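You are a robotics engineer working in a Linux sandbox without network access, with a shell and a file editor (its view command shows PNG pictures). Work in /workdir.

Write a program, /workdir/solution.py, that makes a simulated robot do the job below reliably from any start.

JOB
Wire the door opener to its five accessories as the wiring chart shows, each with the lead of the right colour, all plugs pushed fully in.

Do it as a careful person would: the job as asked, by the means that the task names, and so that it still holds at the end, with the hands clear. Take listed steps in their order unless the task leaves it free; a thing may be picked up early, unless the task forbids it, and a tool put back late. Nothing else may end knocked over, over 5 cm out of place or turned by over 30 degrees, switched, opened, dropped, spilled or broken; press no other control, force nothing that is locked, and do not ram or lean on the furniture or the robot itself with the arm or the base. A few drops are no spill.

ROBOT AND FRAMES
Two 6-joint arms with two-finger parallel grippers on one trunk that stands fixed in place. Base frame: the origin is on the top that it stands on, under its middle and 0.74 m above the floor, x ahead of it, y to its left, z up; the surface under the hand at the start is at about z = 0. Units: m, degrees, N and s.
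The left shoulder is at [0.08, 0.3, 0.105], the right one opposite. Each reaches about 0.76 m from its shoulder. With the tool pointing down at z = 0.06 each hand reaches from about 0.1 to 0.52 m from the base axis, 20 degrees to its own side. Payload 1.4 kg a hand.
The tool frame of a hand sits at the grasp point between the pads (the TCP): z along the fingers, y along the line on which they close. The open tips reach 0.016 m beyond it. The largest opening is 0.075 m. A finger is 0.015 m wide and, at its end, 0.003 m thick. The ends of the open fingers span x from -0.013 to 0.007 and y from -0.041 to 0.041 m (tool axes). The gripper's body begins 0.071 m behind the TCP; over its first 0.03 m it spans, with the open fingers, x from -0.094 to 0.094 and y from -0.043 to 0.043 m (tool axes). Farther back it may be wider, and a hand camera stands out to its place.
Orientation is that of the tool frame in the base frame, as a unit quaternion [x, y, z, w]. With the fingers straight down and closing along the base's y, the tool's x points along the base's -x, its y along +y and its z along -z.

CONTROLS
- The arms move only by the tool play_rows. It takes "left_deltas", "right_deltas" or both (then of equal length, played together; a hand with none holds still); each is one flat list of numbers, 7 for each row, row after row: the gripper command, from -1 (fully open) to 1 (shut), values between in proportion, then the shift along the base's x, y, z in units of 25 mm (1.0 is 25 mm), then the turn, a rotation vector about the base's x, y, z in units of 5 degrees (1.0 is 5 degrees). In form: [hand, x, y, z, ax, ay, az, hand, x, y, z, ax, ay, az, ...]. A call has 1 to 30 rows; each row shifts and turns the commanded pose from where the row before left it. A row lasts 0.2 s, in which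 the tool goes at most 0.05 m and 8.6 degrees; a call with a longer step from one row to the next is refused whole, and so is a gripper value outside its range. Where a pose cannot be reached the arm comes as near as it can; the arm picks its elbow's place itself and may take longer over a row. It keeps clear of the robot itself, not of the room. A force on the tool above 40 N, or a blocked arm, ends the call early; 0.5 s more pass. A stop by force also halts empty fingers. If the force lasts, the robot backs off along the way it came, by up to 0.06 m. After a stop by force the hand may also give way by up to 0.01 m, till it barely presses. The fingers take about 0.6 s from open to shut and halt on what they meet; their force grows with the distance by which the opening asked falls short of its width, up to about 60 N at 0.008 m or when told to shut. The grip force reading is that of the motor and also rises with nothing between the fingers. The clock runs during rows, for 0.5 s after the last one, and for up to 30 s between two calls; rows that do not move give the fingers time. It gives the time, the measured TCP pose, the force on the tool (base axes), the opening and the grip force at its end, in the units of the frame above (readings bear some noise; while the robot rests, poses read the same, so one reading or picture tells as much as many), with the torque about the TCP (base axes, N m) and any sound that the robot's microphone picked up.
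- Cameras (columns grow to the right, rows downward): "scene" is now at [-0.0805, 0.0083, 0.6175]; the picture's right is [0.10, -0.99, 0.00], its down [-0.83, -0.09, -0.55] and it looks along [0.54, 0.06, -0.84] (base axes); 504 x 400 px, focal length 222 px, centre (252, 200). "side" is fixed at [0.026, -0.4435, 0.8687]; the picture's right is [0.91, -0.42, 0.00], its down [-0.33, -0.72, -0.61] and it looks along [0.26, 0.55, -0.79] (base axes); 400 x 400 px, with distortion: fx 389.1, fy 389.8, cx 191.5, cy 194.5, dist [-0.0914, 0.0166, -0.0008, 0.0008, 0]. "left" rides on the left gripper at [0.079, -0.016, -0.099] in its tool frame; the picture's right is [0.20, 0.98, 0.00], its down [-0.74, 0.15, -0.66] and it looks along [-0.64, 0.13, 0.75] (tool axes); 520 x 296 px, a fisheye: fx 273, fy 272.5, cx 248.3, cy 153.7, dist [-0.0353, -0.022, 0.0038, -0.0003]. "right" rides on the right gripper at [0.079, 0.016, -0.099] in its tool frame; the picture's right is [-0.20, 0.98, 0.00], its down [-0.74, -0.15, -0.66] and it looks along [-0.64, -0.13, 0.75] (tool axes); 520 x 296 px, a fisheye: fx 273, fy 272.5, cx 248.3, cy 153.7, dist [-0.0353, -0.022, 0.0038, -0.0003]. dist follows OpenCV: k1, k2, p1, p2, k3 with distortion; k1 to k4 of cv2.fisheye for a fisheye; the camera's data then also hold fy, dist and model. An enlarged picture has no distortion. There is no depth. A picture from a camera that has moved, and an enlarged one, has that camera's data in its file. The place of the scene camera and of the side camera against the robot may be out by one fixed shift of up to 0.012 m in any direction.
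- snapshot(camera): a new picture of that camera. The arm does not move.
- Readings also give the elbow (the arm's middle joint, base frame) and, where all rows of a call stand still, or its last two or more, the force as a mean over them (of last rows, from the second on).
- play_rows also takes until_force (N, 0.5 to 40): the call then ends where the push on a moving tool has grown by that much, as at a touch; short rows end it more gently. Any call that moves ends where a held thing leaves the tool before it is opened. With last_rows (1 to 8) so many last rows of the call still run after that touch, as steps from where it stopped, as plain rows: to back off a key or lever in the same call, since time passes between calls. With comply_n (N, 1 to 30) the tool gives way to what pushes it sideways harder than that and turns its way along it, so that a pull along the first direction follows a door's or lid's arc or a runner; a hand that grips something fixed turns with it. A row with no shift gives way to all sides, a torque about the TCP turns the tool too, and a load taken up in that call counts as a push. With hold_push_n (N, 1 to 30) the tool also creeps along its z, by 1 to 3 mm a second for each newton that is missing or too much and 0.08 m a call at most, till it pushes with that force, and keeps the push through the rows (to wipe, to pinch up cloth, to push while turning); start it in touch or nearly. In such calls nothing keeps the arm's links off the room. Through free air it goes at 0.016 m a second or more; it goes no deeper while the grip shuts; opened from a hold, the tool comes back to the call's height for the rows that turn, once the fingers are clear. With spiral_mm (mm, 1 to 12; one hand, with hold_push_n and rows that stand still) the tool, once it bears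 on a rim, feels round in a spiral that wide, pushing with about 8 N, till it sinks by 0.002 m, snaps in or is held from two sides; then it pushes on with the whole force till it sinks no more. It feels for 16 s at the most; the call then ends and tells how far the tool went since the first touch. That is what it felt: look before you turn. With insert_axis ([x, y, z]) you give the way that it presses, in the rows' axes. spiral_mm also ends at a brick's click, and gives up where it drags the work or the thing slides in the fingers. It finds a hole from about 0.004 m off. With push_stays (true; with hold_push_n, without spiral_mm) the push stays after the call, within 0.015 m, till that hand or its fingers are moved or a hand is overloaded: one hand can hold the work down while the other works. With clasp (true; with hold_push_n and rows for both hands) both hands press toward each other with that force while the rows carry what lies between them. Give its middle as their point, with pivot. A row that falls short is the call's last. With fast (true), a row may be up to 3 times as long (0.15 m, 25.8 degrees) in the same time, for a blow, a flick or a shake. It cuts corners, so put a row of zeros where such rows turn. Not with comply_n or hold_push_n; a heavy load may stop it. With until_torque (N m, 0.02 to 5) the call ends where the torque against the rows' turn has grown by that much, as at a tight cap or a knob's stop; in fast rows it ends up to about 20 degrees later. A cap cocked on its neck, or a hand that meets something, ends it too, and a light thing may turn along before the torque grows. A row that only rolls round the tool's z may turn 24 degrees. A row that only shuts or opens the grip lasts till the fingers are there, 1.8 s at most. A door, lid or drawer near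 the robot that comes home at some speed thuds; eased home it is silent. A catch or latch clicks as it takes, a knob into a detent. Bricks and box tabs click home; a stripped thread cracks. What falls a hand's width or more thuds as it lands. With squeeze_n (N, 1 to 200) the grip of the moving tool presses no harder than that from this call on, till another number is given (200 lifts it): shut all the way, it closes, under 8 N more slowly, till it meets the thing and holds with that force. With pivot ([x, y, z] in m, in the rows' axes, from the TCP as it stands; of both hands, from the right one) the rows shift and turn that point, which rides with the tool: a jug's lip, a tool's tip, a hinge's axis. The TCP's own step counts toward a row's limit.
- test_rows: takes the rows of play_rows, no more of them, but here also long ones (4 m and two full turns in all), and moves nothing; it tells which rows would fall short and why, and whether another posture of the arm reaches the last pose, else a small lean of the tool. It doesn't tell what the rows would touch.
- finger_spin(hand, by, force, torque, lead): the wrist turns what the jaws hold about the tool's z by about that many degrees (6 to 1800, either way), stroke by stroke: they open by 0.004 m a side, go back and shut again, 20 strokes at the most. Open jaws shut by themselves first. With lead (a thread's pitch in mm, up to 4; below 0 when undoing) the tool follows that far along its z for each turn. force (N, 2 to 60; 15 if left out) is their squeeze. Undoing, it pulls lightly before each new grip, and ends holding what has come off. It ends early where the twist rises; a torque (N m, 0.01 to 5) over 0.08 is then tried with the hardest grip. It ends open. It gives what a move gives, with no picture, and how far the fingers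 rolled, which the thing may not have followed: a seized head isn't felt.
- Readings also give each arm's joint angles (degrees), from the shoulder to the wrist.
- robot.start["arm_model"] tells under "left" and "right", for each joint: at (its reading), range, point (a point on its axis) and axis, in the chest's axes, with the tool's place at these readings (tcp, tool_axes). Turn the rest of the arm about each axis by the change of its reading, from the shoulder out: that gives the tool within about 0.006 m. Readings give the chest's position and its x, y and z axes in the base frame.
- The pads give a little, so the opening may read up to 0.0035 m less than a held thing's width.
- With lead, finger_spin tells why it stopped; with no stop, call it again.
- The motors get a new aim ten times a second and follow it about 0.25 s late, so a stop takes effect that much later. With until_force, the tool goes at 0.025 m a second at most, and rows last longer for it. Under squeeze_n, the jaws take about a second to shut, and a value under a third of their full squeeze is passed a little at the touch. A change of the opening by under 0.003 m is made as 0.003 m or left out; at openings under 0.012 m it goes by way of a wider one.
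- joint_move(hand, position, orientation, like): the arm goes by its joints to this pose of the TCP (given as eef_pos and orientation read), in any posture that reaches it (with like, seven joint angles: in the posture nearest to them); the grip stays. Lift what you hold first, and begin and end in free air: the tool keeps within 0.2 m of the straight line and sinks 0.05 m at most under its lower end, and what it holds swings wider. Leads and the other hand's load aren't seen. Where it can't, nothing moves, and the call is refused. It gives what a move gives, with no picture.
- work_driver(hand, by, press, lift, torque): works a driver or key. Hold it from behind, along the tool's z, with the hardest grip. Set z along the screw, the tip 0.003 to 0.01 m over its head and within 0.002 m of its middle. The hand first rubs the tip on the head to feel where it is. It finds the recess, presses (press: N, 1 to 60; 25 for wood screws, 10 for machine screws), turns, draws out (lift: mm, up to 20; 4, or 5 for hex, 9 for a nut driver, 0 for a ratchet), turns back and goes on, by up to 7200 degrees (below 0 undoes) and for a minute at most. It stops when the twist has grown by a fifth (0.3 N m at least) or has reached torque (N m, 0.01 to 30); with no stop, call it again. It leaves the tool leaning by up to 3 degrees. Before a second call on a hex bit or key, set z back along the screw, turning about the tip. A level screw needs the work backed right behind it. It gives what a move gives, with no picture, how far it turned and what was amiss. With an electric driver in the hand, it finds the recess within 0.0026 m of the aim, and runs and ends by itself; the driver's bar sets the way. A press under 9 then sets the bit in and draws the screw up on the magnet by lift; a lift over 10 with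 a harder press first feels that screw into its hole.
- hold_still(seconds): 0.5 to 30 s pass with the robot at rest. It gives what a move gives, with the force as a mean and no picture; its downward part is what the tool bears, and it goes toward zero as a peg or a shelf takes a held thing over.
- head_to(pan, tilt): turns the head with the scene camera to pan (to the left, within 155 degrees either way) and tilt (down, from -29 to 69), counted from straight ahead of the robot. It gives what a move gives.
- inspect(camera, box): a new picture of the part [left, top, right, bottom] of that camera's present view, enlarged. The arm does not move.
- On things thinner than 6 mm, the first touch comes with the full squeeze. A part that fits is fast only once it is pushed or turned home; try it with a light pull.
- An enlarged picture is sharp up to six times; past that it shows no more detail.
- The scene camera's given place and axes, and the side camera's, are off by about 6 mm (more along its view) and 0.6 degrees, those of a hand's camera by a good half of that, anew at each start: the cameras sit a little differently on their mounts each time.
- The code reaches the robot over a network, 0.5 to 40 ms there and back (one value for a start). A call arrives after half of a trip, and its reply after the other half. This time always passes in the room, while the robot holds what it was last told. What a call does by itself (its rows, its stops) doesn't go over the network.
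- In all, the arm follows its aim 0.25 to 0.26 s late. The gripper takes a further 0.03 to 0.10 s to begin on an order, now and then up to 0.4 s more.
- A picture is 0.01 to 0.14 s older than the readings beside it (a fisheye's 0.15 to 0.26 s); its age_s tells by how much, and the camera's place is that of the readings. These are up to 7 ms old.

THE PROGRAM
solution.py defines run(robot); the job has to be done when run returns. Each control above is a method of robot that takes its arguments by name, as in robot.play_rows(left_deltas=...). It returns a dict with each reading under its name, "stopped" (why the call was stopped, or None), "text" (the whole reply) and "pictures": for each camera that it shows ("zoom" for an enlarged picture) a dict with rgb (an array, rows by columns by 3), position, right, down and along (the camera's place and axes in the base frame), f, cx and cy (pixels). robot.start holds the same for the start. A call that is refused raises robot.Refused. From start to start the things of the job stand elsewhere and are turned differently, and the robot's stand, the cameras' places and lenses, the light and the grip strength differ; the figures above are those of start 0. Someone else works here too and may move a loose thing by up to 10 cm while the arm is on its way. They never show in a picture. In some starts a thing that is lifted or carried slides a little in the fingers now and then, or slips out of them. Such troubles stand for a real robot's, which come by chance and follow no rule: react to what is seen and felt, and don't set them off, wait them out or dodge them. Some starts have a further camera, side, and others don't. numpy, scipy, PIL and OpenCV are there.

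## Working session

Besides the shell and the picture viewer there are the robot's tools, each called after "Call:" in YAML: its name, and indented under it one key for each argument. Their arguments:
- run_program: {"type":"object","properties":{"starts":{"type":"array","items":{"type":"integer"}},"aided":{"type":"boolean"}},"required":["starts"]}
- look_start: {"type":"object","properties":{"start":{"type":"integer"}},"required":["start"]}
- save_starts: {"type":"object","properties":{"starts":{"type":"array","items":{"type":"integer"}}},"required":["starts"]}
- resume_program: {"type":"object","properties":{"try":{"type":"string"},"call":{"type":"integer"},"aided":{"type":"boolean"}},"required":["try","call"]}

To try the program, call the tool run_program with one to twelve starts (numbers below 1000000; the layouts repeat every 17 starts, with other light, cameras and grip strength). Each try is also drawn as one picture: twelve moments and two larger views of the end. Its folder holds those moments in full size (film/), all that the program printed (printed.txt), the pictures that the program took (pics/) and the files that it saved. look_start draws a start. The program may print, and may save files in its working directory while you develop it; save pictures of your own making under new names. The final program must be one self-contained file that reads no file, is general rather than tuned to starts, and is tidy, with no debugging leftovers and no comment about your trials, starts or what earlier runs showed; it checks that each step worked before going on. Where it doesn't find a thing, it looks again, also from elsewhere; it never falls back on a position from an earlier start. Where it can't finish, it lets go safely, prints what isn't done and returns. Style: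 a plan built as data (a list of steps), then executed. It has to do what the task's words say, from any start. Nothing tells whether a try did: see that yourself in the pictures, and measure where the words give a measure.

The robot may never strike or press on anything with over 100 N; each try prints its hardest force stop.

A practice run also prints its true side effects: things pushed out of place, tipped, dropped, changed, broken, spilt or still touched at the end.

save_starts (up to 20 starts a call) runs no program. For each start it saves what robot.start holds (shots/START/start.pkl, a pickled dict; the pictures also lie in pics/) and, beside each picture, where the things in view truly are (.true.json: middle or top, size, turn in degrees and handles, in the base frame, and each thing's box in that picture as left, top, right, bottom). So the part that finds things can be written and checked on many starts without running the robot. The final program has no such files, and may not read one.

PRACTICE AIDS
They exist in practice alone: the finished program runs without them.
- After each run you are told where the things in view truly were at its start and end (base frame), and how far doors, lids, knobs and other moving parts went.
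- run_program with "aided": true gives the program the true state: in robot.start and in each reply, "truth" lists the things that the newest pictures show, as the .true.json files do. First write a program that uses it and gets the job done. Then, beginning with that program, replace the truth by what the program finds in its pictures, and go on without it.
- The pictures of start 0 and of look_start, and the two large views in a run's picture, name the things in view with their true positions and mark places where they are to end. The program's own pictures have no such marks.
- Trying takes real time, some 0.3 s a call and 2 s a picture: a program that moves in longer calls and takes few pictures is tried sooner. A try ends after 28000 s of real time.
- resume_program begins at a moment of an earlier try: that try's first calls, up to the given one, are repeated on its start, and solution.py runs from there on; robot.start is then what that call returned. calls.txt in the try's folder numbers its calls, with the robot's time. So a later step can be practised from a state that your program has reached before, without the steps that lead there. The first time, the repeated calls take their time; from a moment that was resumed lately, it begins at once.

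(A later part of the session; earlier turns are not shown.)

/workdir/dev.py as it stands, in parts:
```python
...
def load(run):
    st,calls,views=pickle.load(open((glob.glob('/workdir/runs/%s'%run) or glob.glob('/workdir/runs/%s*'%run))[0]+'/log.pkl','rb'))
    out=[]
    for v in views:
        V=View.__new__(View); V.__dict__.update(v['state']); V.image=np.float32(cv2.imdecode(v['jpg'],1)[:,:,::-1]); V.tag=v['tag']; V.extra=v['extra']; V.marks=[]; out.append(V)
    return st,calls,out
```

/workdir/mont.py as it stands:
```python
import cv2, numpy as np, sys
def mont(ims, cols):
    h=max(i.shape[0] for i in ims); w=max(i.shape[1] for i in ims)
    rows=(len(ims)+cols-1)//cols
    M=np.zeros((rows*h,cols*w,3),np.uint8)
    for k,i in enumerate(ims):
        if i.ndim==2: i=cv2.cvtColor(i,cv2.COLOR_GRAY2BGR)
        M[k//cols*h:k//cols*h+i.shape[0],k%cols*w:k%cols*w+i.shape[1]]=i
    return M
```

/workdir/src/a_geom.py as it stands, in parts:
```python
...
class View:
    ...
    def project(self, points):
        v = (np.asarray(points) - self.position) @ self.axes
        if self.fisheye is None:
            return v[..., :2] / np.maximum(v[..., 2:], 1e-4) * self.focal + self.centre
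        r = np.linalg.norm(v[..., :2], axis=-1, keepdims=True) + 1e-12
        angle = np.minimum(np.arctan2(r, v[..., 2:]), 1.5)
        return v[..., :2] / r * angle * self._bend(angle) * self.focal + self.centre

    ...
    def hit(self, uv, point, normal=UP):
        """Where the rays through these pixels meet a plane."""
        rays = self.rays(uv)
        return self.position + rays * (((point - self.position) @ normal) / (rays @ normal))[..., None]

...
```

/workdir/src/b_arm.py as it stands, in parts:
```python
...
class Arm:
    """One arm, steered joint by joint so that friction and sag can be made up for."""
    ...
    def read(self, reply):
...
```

```bash
cd /workdir && cat src/e_bench.py src/z_dev.py dev.py sv.py; ls runs; cat runs/016_start0/notes.txt | cut -c1-260 | head -120
```

```text
# ---------------------------------------------------------------- the bench, by the head camera

SOCKET_HEIGHT = 0.045
HEAD_POSES = [(0, 50), (20, 56), (-20, 56), (0, 42)]
TILES = [np.array([0.34, y, 0.0]) for y in (0.42, 0.14, -0.14, -0.42)]
NEAR_TILES = [np.array([0.14, y, 0.0]) for y in (0.46, 0.15, -0.15, -0.46)]


def distinct(found, apart):
    """The best of (score, point, ...) findings that lie together."""
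    found = sorted(found, key=lambda f: -f[0])
    return [f for i, f in enumerate(found) if all(np.linalg.norm(f[1] - g[1]) > apart for g in found[:i])]


class Bench:
    """The chart, the row of devices with their sockets, and the plugs that lie loose."""

    def __init__(self, robot):
        self.robot = robot
        self.head_poses = itertools.cycle(HEAD_POSES)
        self.whole = self.tint = self.origin = self.axes = self.span = None
        self.sockets, self.chart = {}, []

    def turn_head(self):
        """Look from the next of the head's poses."""
        pan, tilt = next(self.head_poses)
        self.robot.head_to(pan=pan, tilt=tilt)
        self.whole = View(self.robot.snapshot(camera="scene")["pictures"]["scene"])
        table = np.array(list(itertools.product(np.linspace(0.15, 0.38, 20), np.linspace(-0.25, 0.25, 30), [0])))
        tint = np.median(sample(self.whole.image, self.whole.project(table)), 0)
        self.tint = tint / tint.mean()

    def look(self, point, half):
        whole = self.whole
        depth = (point - whole.position) @ whole.axes[:, 2]
        reach = whole.size / 2 * np.clip(2 * half * whole.focal[0] / depth / whole.size[0], 1 / 6, 1)
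        uv = np.clip(whole.project(point), reach, whole.size - reach)
        box = [int(round(x)) for x in np.r_[uv - reach, uv + reach]]
        view = View(self.robot.inspect(camera="scene", box=box)["pictures"]["zoom"])
        keep(view, "scene")  #DBG
        return view

    def search(self, attempt, what):
        """Try to find something from each of the head's poses."""
        for _ in HEAD_POSES:
            if self.whole is not None and attempt():
                return
            self.turn_head()
        if not attempt():
            raise Trouble(f"could not find {what}")

    def read_chart(self):
        numbers = chart_numbers(self.whole)
        if numbers is None:
            numbers = chart_numbers(self.look(CHART_FOOT + CHART_AXES[:, 2] * 0.18, 0.45))
        if numbers is not None:
            view = self.look(numbers.mean(0) - CHART_AXES[:, 1] * 0.16, 0.27)
            closer = chart_numbers(view)
            self.chart = read_chart(view, numbers if closer is None else closer, self.tint) or []
        return bool(self.chart)

    def find_sockets(self):
        """Find the opener's ports, numbered from the left, and name the other sockets by their labels."""
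        rings = []
        for tile in TILES:
            view = self.look(tile, 0.21)
            origin = np.array([0.43, tile[1], SOCKET_HEIGHT])
            for score, point in find_rings(view, origin, np.eye(3), (-0.22, 0.22), (-0.09, 0.09)):
                uv = view.project(point)
                off_centre = abs(uv[0] / view.size[0] - 0.5)
                if score > 0.85 and off_centre < 0.42:
                    rings.append((score - 0.1 * off_centre, view.hit(uv, UP * SOCKET_HEIGHT), view))
        rings = distinct(rings, 0.008)
        points = np.array([ring[1] for ring in rings])
        run = evenly_spaced(points, PORTS, (0.036, 0.044))
        if run is None:
            return False
        ports = sorted(points[run], key=lambda p: -p[1])
        self.origin = np.mean(ports, 0) * [1, 1, 0]
        self.axes = rot(UP * (yaw_of(ports[0] - ports[-1]) - np.pi / 2))
        others = [ring for i, ring in enumerate(rings) if i not in run and abs(self.local(ring[1])[0]) < 0.012]
        if len(others) < len(ACCESSORIES):
            return False
        scores = np.array([label_scores(view, point, self.axes) for _, point, view in others])
        chosen, names = linear_sum_assignment(scores, maximize=True)
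        if scores[chosen, names].min() < 0.7:
            return False
        self.sockets = {f"port {n + 1}": point for n, point in enumerate(ports)}
        self.sockets.update({ACCESSORIES[n]: others[i][1] for i, n in zip(chosen, names)})
        along = [self.local(point)[1] for point in self.sockets.values()]
        self.span = (min(along) - 0.047, max(along) + 0.037)
        return True

    def local(self, points):
        """Depth behind the devices' faces, place along their row, and height."""
        return (points - self.origin) @ self.axes

    def on_open_table(self, point):
        depth, along, _ = self.local(point)
        at_devices = depth > -0.005 and self.span[0] - 0.02 < along < self.span[1] + 0.02
        return not at_devices and abs(point[1]) < 0.57 and 0.0 < point[0] < 0.6

    def loose_plugs(self, colour, count, near):
        """Up to `count` loose plugs of this colour as (centre, axes), looked for first around `near`."""
        found = []
        tiles = [np.r_[0.33, near[1], 0.0]] + sorted(TILES, key=lambda t: abs(t[1] - near[1])) + NEAR_TILES
        for tile in tiles:
            view = self.look(tile, 0.21)
            scale = view.pixels_per_m(tile)
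            found += find_plugs(view, colour_map(view, colour, self.tint, scale), scale, self.on_open_table)
            found = distinct(found, 0.014)
            if sum(score > 0.6 for score, _, _ in found) >= count:
                break
        note("loose", colour, *[x for f in found for x in (f[0], f[1] * 1000, np.degrees(yaw_of(f[2][:, 0])))])  #DBG
        return [(centre, axes) for _, centre, axes in found[:count]]

    def plugged(self, wanted):
        """Which of these sockets (name: colour) show a plug of that colour standing out of them."""
        shown = set()
        for tile in TILES:
            view = self.look(tile, 0.21)
            for name, colour in wanted.items():
                top = [self.sockets[name] + self.axes @ [-x, y, HALF_WIDTH] for x in (0.008, 0.014, 0.02)
                       for y in (-0.003, 0.003)]
                uv = view.project(np.array(top))
                likeness = colour_map(view, colour, self.tint, view.pixels_per_m(tile))
                if view.inside(uv, 12).all() and sample(likeness, uv).mean() > 0.4:
                    shown.add(name)
        return shown

import pickle, time
NOTES = []
VIEWS = []
def note(*a):
    NOTES.append(' '.join(np.array2string(x, precision=1, suppress_small=True, floatmode='fixed') if isinstance(x, np.ndarray) else ('%.2f' % x if isinstance(x, (float, np.floating)) else str(x)) for x in a))
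def keep(view, tag='', **extra):
    note('  [view %d] %s' % (len(VIEWS), tag))
    VIEWS.append(dict(tag=tag, jpg=cv2.imencode('.jpg', np.uint8(view.image[:, :, ::-1]), [cv2.IMWRITE_JPEG_QUALITY, 97])[1], state={k: v for k, v in view.__dict__.items() if k != 'image'}, extra=extra))
def truth(colour):
    T=[t for t in REC.last.get('truth',[]) if t['name']==colour+' plug' and t['centre'][2]>0.03]
    return ' '.join('%d,%d,%d/%d/%d'%(*np.round(np.array(t['centre'])*1000),t['yaw']+90,t['tilt']-90) for t in T)
class Recorder:
    def __init__(self, robot):
        self.last = robot.start
        self.robot, self.calls, self.start, self.Refused = robot, [], robot.start, robot.Refused
    def __getattr__(self, name):
        def call(**k):
            r = getattr(self.robot, name)(**k)
            self.calls.append((name, k, {a: b for a, b in r.items() if a != 'pictures'}))
            self.last = r
            if 'sound' in r.get('text', '') or 'heard' in r.get('text', ''):
                note('   SOUND', [l for l in r['text'].split('\n') if 'sound' in l or 'heard' in l])
            return r
        return call
_run = run
def run(robot):
    rec = Recorder(robot)
    global REC
    REC = rec
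    try:
        _run(rec)
    except Exception:
        import traceback
        note(traceback.format_exc()); print(traceback.format_exc()[-600:])
    finally:
        open('notes.txt', 'w').write('\n'.join(NOTES) + '\n')
        pickle.dump((robot.start, rec.calls, VIEWS), open('log.pkl', 'wb'))
import pickle, numpy as np, cv2, glob, sys
for f in sorted(glob.glob('/workdir/src/[a-w]_*.py')): exec(compile(open(f).read(),f,'exec'))
np.set_printoptions(precision=2,suppress=True,linewidth=200)
def note(*a): pass
def keep(*a,**k): pass
def load(run):
    st,calls,views=pickle.load(open((glob.glob('/workdir/runs/%s'%run) or glob.glob('/workdir/runs/%s*'%run))[0]+'/log.pkl','rb'))
    out=[]
    for v in views:
        V=View.__new__(View); V.__dict__.update(v['state']); V.image=np.float32(cv2.imdecode(v['jpg'],1)[:,:,::-1]); V.tag=v['tag']; V.extra=v['extra']; V.marks=[]; out.append(V)
    return st,calls,out
import sys,pickle,re
from mont import *
run=sys.argv[1] if '/' in sys.argv[1] else 'runs/'+sys.argv[1]
st,calls,views=pickle.load(open(run+'/log.pkl','rb'))
sel=[]
for a in sys.argv[2:]:
    if re.fullmatch(r'\d+-\d+',a): x,y=map(int,a.split('-')); sel+=range(x,min(y+1,len(views)))
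    elif a.isdigit(): sel.append(int(a))
    else: sel+=[i for i,v in enumerate(views) if a in v['tag']]
ims=[]
for k in sel:
    v=views[k]; i=cv2.imdecode(v['jpg'],1)
    for uv,ok,seen in v['state'].get('marks',[]):
        for p,o,s in zip(uv,ok,seen):
            if s and np.isfinite(p).all(): cv2.circle(i,tuple(np.round(p*8).astype(int)),10,(0,255,0) if o else (255,0,255),-1,cv2.LINE_AA,3)
    cv2.putText(i,f"{k} {v['tag']}",(5,20),0,0.6,(0,255,255),2); ims.append(i)
cols=min(len(ims),3 if len(ims)<=6 else 4 if len(ims)<=16 else 6)
M=mont(ims,cols); f=min(1,1600/M.shape[1])
cv2.imwrite('v/a.png',cv2.resize(M,None,fx=f,fy=f,interpolation=cv2.INTER_AREA)); print(len(views))
002_start0
003_start0
003_start1
004_start0
005_start0
006_start0
006_start17
006_start34
007_start0
008_start0
009_start0
010_start0
011_start0
012_start0
013_start0
014_start10
015_start0
015_start1
015_start12
015_start14
015_start2
015_start3
015_start4
015_start5
015_start6
015_start7
015_start8
015_start9
016_start0
== get the left arm ready 0.00
  [view 0] tips
mount left [-1.3  0.1  0.2]
== get the right arm ready 6.80
  [view 1] tips
mount right [-1.0  1.5  1.9]
== read the chart and find the sockets 13.40
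  [view 2] scene
  [view 3] scene
  [view 4] scene
  [view 5] scene
  [view 6] scene
[(np.int64(1), 'white', 'BEAM RECEIVER'), (np.int64(2), 'yellow', 'BEAM SENDER'), (np.int64(4), 'red', 'WALL BUTTON'), (np.int64(5), 'purple', 'KEYPAD'), (np.int64(6), 'orange', 'BACKUP BATTERY')] port 1 [417.4 136.0  45.0] port 2 [417.4  95.7  45.0] port 3 [4
  [view 7] scene
  [view 8] scene
loose white 0.70 [321.5 202.9   7.5] 0.00 0.65 [318.3 302.8   7.5] 0.00
  [view 9] scene
loose yellow 0.79 [251.8 125.2   7.5] 12.00 0.77 [263.4  26.6   7.5] 12.00
  [view 10] scene
loose red 0.79 [ 323.2 -100.8    7.5] -24.00 0.66 [ 290.3 -195.3    7.5] -24.00
  [view 11] scene
loose purple 0.85 [338.9 127.2   7.5] 12.00 0.83 [362.6  30.0   7.5] 12.00
  [view 12] scene
  [view 13] scene
  [view 14] scene
loose orange 0.82 [ 370.3 -279.0    7.5] 0.00 0.79 [ 376.9 -178.1    7.5] 0.00
== plug the white lead into port 1 None
  [view 15] scene
loose white 0.70 [321.7 203.2   7.5] 0.00 0.65 [318.0 302.8   7.5] 0.00
  [view 16] sight BEAM RECEIVER
sight BEAM RECEIVER [-1.7 10.9  3.5] [ 0.0 -2.2 -0.7] 1.00
  [view 17] sight port 1
sight port 1 [-1.0 -2.7  0.7] [-0.0 -0.8 -1.3] 1.00
  [view 18] find white
find 0.91 [ 3.6  1.6 -0.6] [323.6 215.7  10.5] [-0.6 -0.1  0.4] 0.95
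  [view 19] track white
track [-1.7 -0.3 -1.2] [-0.2  0.2  0.3] 0.91
   shift left [-0.0  0.6  0.2]
  [view 20] track white
track [ 0.8  1.1 -1.0] [-0.2 -0.2  0.1] 0.92
grip 14.30 [-4.6  0.0 17.4] [0.0 0.0 0.0]
   held [-5.2  0.5 16.8] [ 0.1  0.3 -0.2] 0.75
  [view 21] aim port 1
   ring 0 [0.0 0.0 0.0] 0.00 tip [-27.2  -6.1  -3.7] 361,144,45/-3/-1
   shift left [-3.2 -0.4 -2.4]
   slid? 0.40 0.33
   held [-4.5  0.4 17.4] [ 0.1  0.0 -0.1] 0.40
  [view 22] aim port 1
   ring 0 [0.0 0.0 0.0] 0.00 tip [-31.1  -4.5  -8.4] 357,146,40/-3/-1
   shift left [0.1 0.8 1.1]
   slid? 0.20 0.25
   held [-4.5  0.2 17.4] [-0.0  0.0 -0.0] 0.20
  [view 23] aim port 1
   ring 0 [0.0 0.0 0.0] 0.00 tip [-34.2   1.1  -8.2] 353,150,40/-2/-1
   shift left [ 0.9 -0.4 -0.8]
   slid? 0.25 0.18
   held [-4.5  0.2 17.4] [-0.0  0.0 -0.0] 0.25
  [view 24] aim port 1
   ring 0 [0.0 0.0 0.0] 0.00 tip [-34.9 -11.6  -6.2] 353,140,42/-4/-1
TROUBLE lost sight of the socket of port 1
   tug [-0.1  0.0 -0.0  2.0 -0.1 -0.0]
   shift left [-9.4  6.8 -4.1]
== plug the white lead into port 1 57.40
  [view 25] scene
loose white 0.76 [324.1 131.8   7.5] 0.00 0.72 [322.8 295.1   7.5] 24.00
  [view 26] find white
find 0.76 [-2.7 -2.2  7.9] [318.6 137.8  19.7] [-0.9 -7.2 -8.8] 0.64
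  [view 27] track white
track [-5.7 -1.1  4.9] [  3.0 -11.0 -10.0] 0.89
   shift left [0.1 0.3 1.2]
  [view 28] track white
track [ 1.6  1.8 -1.0] [  3.4 -11.1  -9.6] 0.89
grip 14.10 [-5.6  0.0 16.5] [ 0.0 -3.6  0.0]
   slid? 0.41 0.50
   held [-5.6  0.1 16.5] [-0.0 -3.6 -0.0] 0.41
  [view 29] aim port 1
   ring 0 [0.0 0.0 0.0] 0.00 tip [-28.4  -4.1  -5.3] 360,145,43/-3/1
   shift left [-1.3 -0.5  0.3]
   slid? 0.33 0.33
   held [-5.6  0.2 16.4] [ 0.1 -3.6 -0.0] 0.33
  [view 30] aim port 1
   ring 0 [0.0 0.0 0.0] 0.00 tip [-32.7  -4.4 -10.3] 357,147,38/-3/0
   shift left [ 0.0  1.0 -1.5]
   slid? 0.39 0.38
   held [-5.6  0.2 16.4] [ 0.1 -3.6 -0.0] 0.39
  [view 31] aim port 1
   ring 0 [0.0 0.0 0.0] 0.00 tip [-34.0   1.0  -5.5] 355,150,42/-3/1
   shift left [-0.7  2.0 -1.6]
   slid? 0.33 0.38
   held [-5.6  0.2 16.4] [ 0.0 -3.6 -0.0] 0.33
  [view 32] aim port 1
   ring 0 [0.0 0.0 0.0] 0.00 tip [-33.2 -13.9  -5.4] 356,138,43/-4/1
TROUBLE lost sight of the socket of port 1
   tug [ 0.0 -0.0  0.0  1.8 -0.0  0.0]
   shift left [-12.0   7.5  -6.0]
== plug the white lead into port 1 90.10
  [view 33] scene
loose white 0.76 [323.1 126.9   7.5] -12.00 0.72 [324.7 291.8   7.5] 24.00
  [view 34] find white
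find 0.78 [-2.8 -2.1  9.1] [317.6 133.0  20.9] [ -0.2  -1.6 -13.0] 0.61
  [view 35] track white
track [-5.3  0.9  2.7] [  3.3 -10.3 -11.3] 0.95
   shift left [ 2.5 -0.0  1.4]
  [view 36] track white
track [ 1.3  2.6 -0.3] [  4.1 -10.2 -10.2] 0.95
   shift left [ 0.5 -0.5  0.9]
  [view 37] track white
track [ 0.7 -0.5 -0.5] [  3.5 -10.8 -10.8] 0.94
grip 14.10 [-8.1 -0.0 15.9] [ 0.0 -8.5  0.0]
   slid? 0.43 0.43
   held [-8.2 -0.1 15.9] [ 0.2 -8.5  0.0] 0.43
  [view 38] aim port 1
   ring 0 [0.0 0.0 0.0] 0.00 tip [-26.2  -4.6  -3.9] 363,144,45/-2/2
   shift left [-0.1  1.8  0.1]
   slid? 0.21 0.21
   held [-8.2 -0.2 15.9] [-0.0 -8.6  0.0] 0.21
  [view 39] aim port 1
   ring 0 [0.0 0.0 0.0] 0.00 tip [-33.8  -6.9 -10.1] 356,144,39/-3/1
   shift left [-0.5 -0.5  1.8]
   slid? 0.29 0.29
```

```bash
cd /workdir && python3 sv.py 016_start0 17 20 21 22 23 24; tail -30 runs/016_start0/notes.txt | cut -c1-220
```

```text
148
    raise Trouble(f"lost sight of the socket of {name}")
<run_path>.Trouble: lost sight of the socket of BEAM SENDER

During handling of the above exception, another exception occurred:

Traceback (most recent call last):
  File "solution.py", line 1364, in run
    _run(rec)
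    ~~~~^^^^^
  File "solution.py", line 1328, in run
    undone = execute(job, job.wiring_plan())
  File "solution.py", line 1316, in execute
    job.recover()
    ~~~~~~~~~~~^^
  File "solution.py", line 1281, in recover
    self.lay_down(centre - self.offset(arm, centre) - self.bench.axes[:, 0] * back, axes)
    ~~~~~~~~~~~~~^^^^^^^^^^^^^^^^^^^^^^^^^^^^^^^^^^^^^^^^^^^^^^^^^^^^^^^^^^^^^^^^^^^^^^^^
  File "solution.py", line 1132, in lay_down
    self.let_go(arm)
    ~~~~~~~~~~~^^^^^
  File "solution.py", line 1137, in let_go
    arm.shift(UP * 0.032 - self.bench.axes[:, 0] * 0.025, tries=1)
    ~~~~~~~~~^^^^^^^^^^^^^^^^^^^^^^^^^^^^^^^^^^^^^^^^^^^^^^^^^^^^^
  File "solution.py", line 264, in shift
    self.move(self.between([self.shifted(self.q, shift, point)], 0.008), 1)
    ~~~~~~~~~^^^^^^^^^^^^^^^^^^^^^^^^^^^^^^^^^^^^^^^^^^^^^^^^^^^^^^^^^^^^^^
  File "solution.py", line 258, in move
    raise Trouble(f"the {self.side} arm could not make its move")
<run_path>.Trouble: the left arm could not make its move
```

View /workdir/v/a.png

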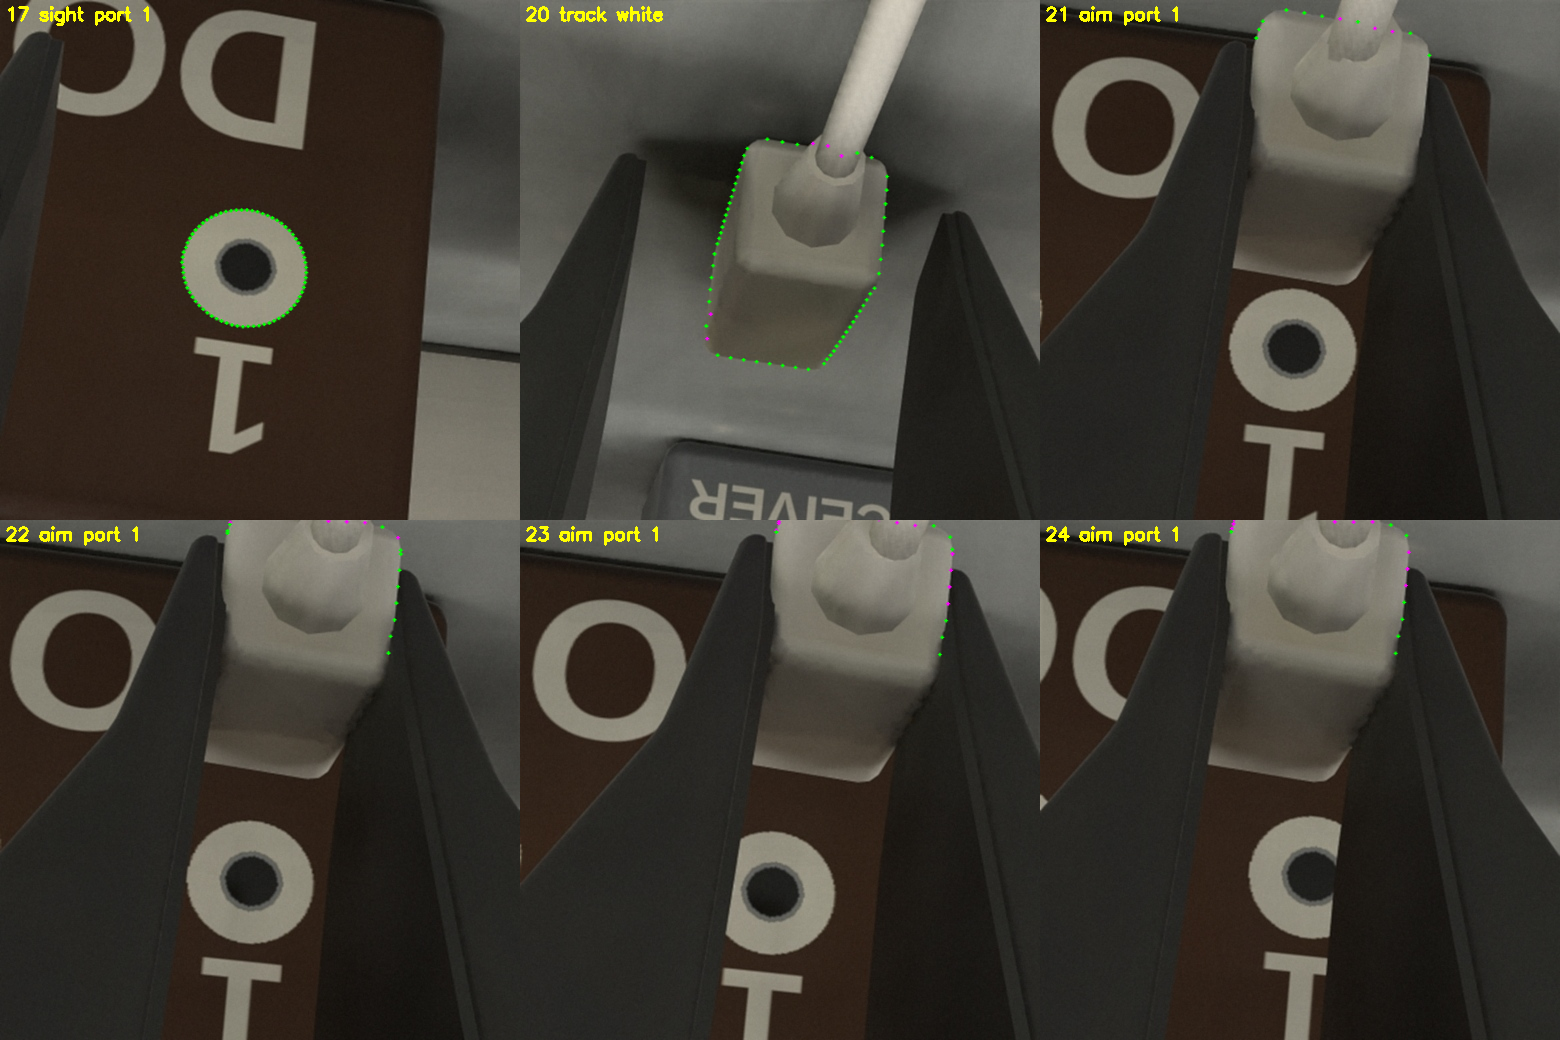

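```bash
cd /workdir && cat > t1.py <<'EOF'
from dev import *
from mont import *
st,calls,V=load('016_start0')
class R: start=st
arm=Arm(R,'left'); arm.camera_at=arm.camera_at+np.array([-1.3,0.1,0.2])*1e-3
# gap at each view
gaps=[];g=None
for n,k,r in calls:
    if 'left_finger_gap' in r: g=r['left_finger_gap']
    if n=='inspect': gaps.append(g)
print(len(gaps),len(V))
def section(z):
    front, rear = max(0.6 * z - 0.018, (z - 0.0135) / 0.42), 0.016 - 0.55 * z
    th = max(0.0062 - 0.2 * z, min(0.002 - 0.7 * z, 0.028))
    return [[front,0,z],[rear,0,z],[rear,0.002,z],[min(0.004,rear),th,z]]
ims=[]
for i in (0,16,17,18,19,20,21,23,24):
    v=V[i]; gap=gaps[i]
    tool=v.axes@arm.camera_axes.T; pos=v.position-tool@arm.camera_at
    im=np.uint8(v.image[:,:,::-1]).copy()
    for side in (-1,1):
        for zs in ((0.016,0.004,-0.008),(-0.008,-0.03,-0.05)):
            P=np.array([p for z in zs for p in section(z)]); P[:,1]=side*(P[:,1]+gap/2)
            h=cv2.convexHull(np.float32(v.project(pos+P@tool.T)))
            cv2.polylines(im,[np.int32(h)],True,(0,255,255),1)
    ims.append(im)
cv2.imwrite('v/a.png',mont(ims,3))
EOF
python3 t1.py
```

```text
148 148
```

View /workdir/v/a.png

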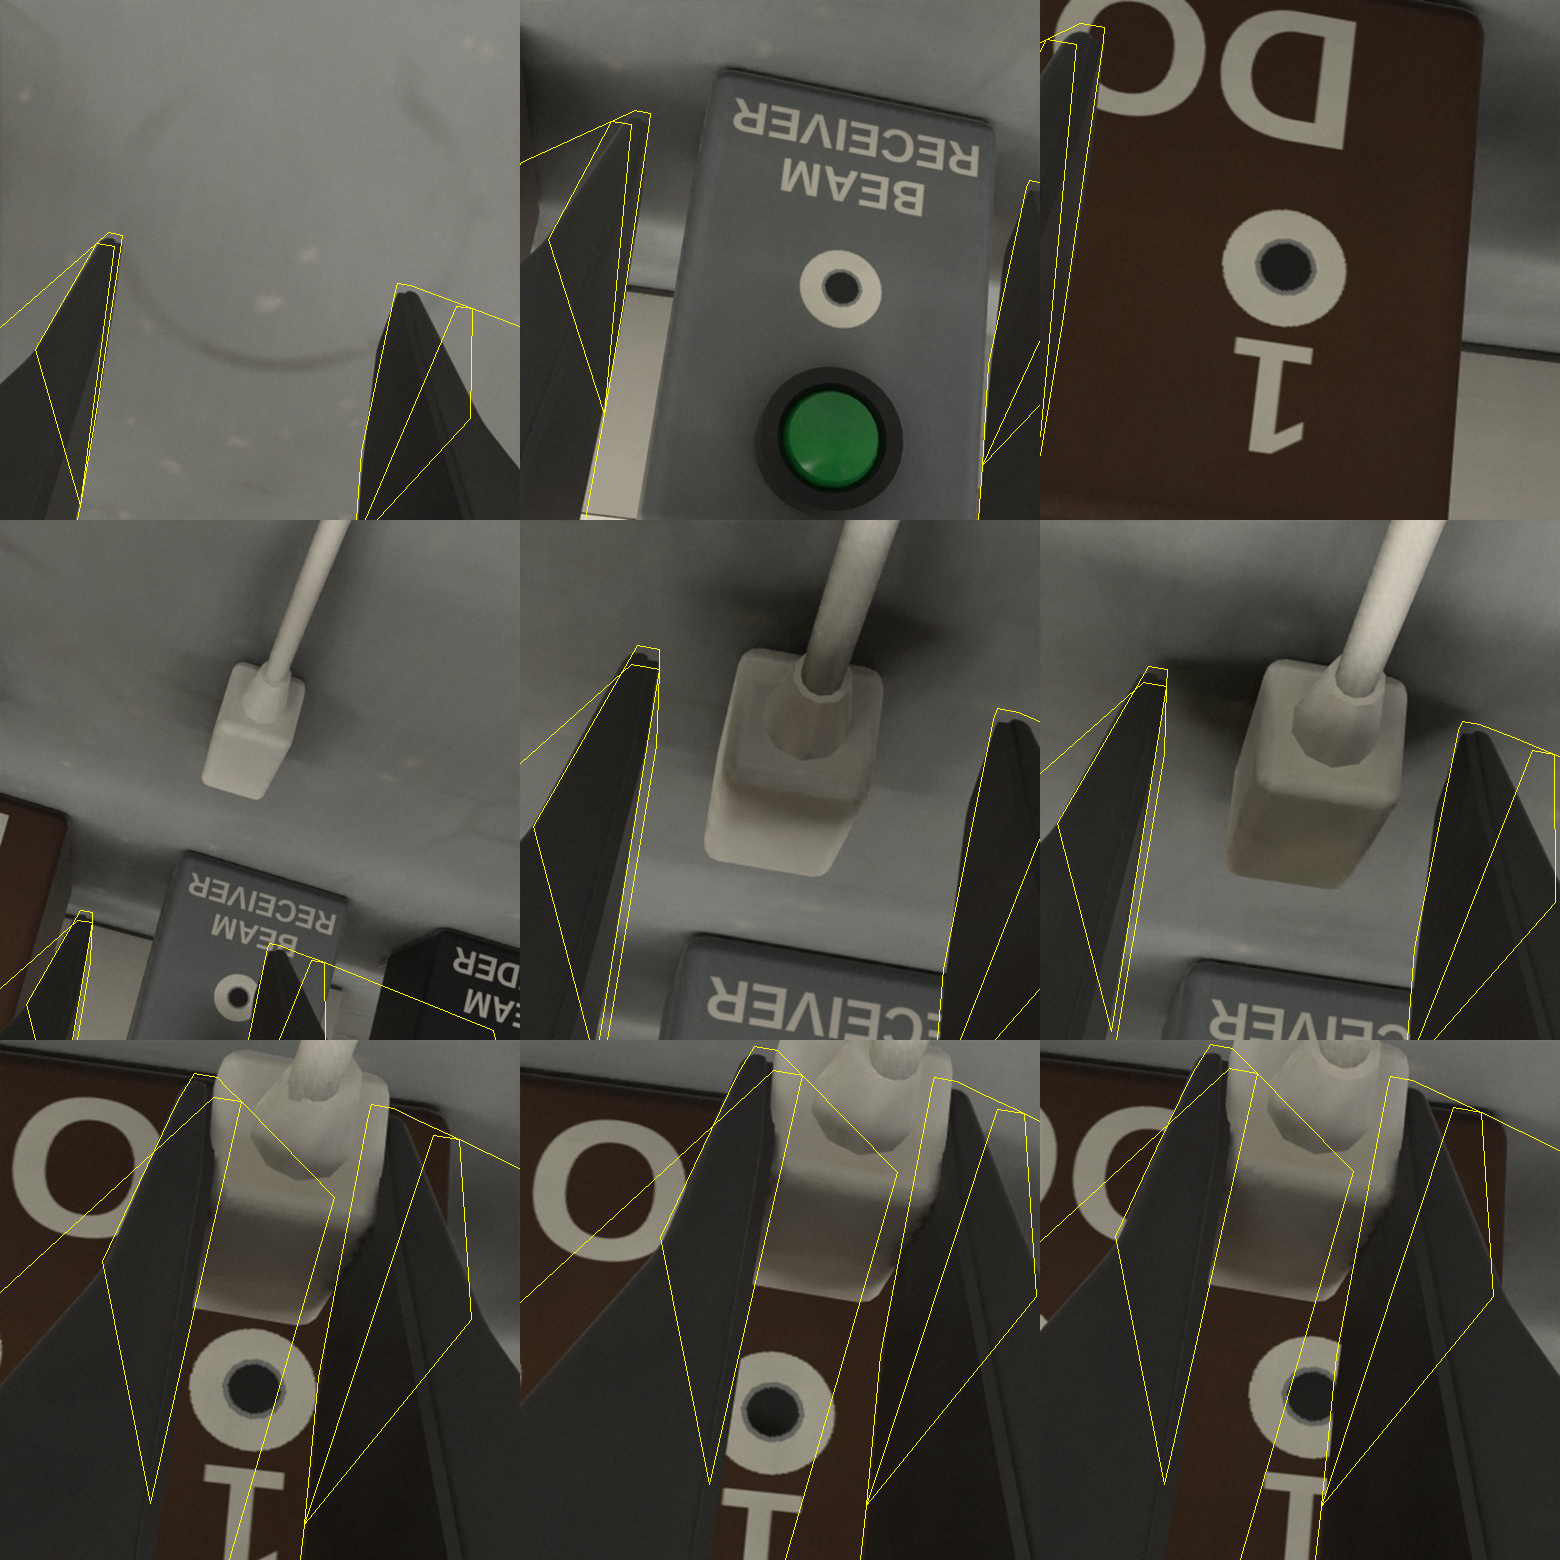

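```bash
cd /workdir && python3 - <<'EOF'
import re
s=open('t1.py').read()
s=s.replace("0.016 - 0.55 * z\n","0.0092 - 0.15 * z\n").replace("[min(0.004,rear),th,z]","[0.004,th,z]")
s=s.replace("(0,16,17,18,19,20,21,23,24)","(18,19,21,24,29,31)")
open('t1.py','w').write(s)
EOF
python3 t1.py
```

```text
148 148
```

View /workdir/v/a.png

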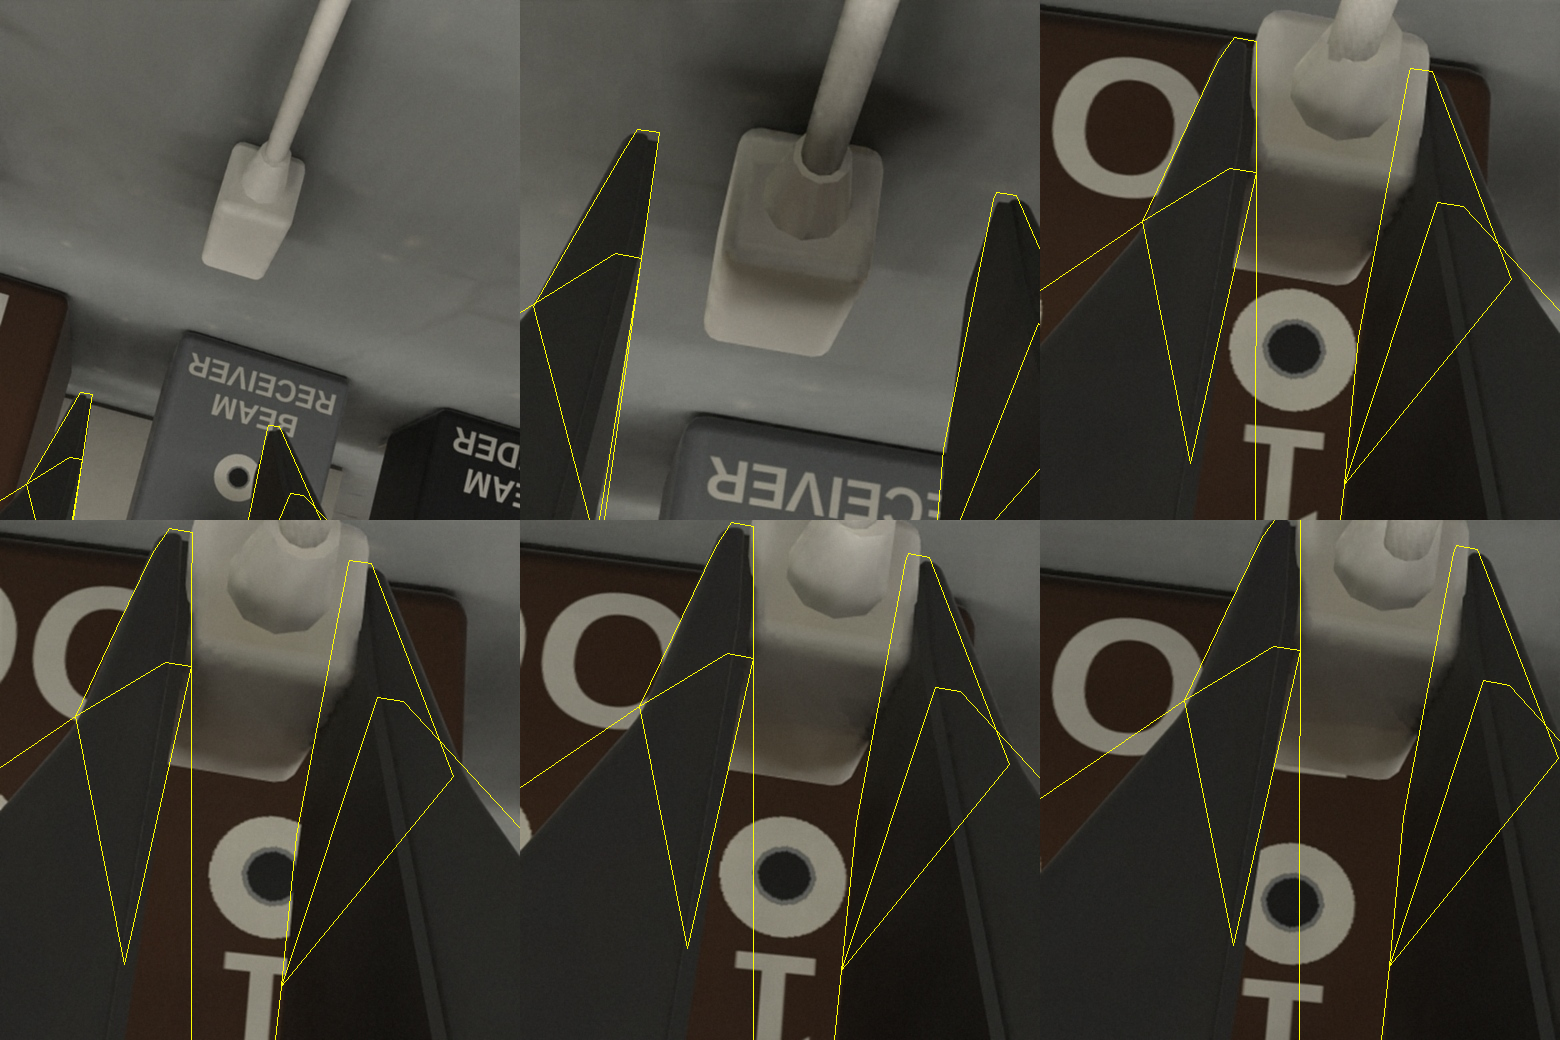

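```bash
cd /workdir && cat > t2.py <<'EOF'
from dev import *
st,calls,V=load('016_start0')
class R: start=st
arm=Arm(R,'left'); arm.camera_at=arm.camera_at+np.array([-1.3,0.1,0.2])*1e-3
v=V[21]; tool=v.axes@arm.camera_axes.T; pos=v.position-tool@arm.camera_at
for uv in ((205,40),(212,130),(205,200),(192,270),(160,390),(122,519)):
    for y in (-0.00715,-0.0080):
        p=v.hit(np.array(uv,float),pos+tool[:,1]*y,tool[:,1]); print(uv,y,(p-pos)@tool*1000)
for uv in ((322,280),(312,400),(300,519)):
    p=v.hit(np.array(uv,float),pos+tool[:,1]*0.00715,tool[:,1]); print(uv,(p-pos)@tool*1000)
EOF
python3 t2.py
```

```text
(205, 40) -0.00715 [-0.66 -7.15 27.83]
(205, 40) -0.008 [ 6.29 -8.   16.68]
(212, 130) -0.00715 [ 7.64 -7.15  1.27]
(212, 130) -0.008 [13.85 -8.   -7.54]
(205, 200) -0.00715 [ 5.62 -7.15 -5.39]
(205, 200) -0.008 [ 12.01  -8.   -13.61]
(192, 270) -0.00715 [-0.   -7.15 -7.42]
(192, 270) -0.008 [  6.89  -8.   -15.46]
(160, 390) -0.00715 [-18.11  -7.15  -3.31]
(160, 390) -0.008 [ -9.62  -8.   -11.71]
(122, 519) -0.00715 [-48.1   -7.15   6.37]
(122, 519) -0.008 [-36.97  -8.    -2.89]
(322, 280) [-13.89   7.15  10.27]
(312, 400) [-19.31   7.15  -0.59]
(300, 519) [-25.18   7.15 -10.01]
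```

```bash
cd /workdir && grep -n -E "STOP|TROUBLE|==|shift plug" runs/016_start0/notes.txt | cut -c1-330; grep -n -B14 "STOP" runs/016_start0/notes.txt | tail -40 | cut -c1-200
```

```text
1:== get the left arm ready 0.00
4:== get the right arm ready 6.80
7:== read the chart and find the sockets 13.40
27:== plug the white lead into port 1 None
60:TROUBLE lost sight of the socket of port 1
63:== plug the white lead into port 1 57.40
93:TROUBLE lost sight of the socket of port 1
96:== plug the white lead into port 1 90.10
129:TROUBLE lost sight of the socket of port 1
132:== plug the white lead into port 1 124.80
174:TROUBLE lost sight of the socket of port 1
177:== plug the white lead into BEAM RECEIVER 161.60
211:TROUBLE lost sight of the socket of BEAM RECEIVER
214:== plug the white lead into BEAM RECEIVER 195.70
243:TROUBLE lost sight of the socket of BEAM RECEIVER
246:== plug the white lead into BEAM RECEIVER 227.40
275:TROUBLE lost sight of the socket of BEAM RECEIVER
278:== plug the white lead into BEAM RECEIVER 259.90
309:TROUBLE lost sight of the socket of BEAM RECEIVER
312:== plug the yellow lead into port 2 292.80
350:TROUBLE lost sight of the socket of port 2
353:== plug the yellow lead into port 2 332.80
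389:TROUBLE lost sight of the socket of port 2
392:== plug the yellow lead into port 2 368.70
422:TROUBLE lost sight of the socket of port 2
425:== plug the yellow lead into port 2 402.60
458:TROUBLE lost sight of the socket of port 2
461:== plug the yellow lead into BEAM SENDER 437.60
496:TROUBLE lost sight of the socket of BEAM SENDER
499:== plug the yellow lead into BEAM SENDER 474.90
535:TROUBLE lost sight of the socket of BEAM SENDER
537:STOP left 
523-  [view 145] aim BEAM SENDER
524-   ring 0 [0.0 0.0 0.0] 0.00 tip [-32.4  -6.7 -10.1] 351,332,37/-3/1
525-   shift left [0.9 1.7 1.3]
526-   slid? 0.43 0.25
527-   held [-16.6  -0.3  25.1] [-0.0 -3.5  0.1] 0.43
528-  [view 146] aim BEAM SENDER
529-   ring 0 [0.0 0.0 0.0] 0.00 tip [-35.0   0.8  -8.3] 348,337,38/-2/1
530-   shift left [-0.0  1.5 -1.6]
531-   slid? 0.29 0.40
532-   held [-18.2  -0.9  25.9] [-0.0 -4.0  0.2] 0.40
533-  [view 147] aim BEAM SENDER
534-   ring 0 [0.0 0.0 0.0] 0.00 tip [-32.1 -14.1  -5.1] 349,327,41/-4/2
535-TROUBLE lost sight of the socket of BEAM SENDER
536-   tug [ 0.1  0.0  0.0  2.4 -0.0  0.1]
537:STOP left 
```

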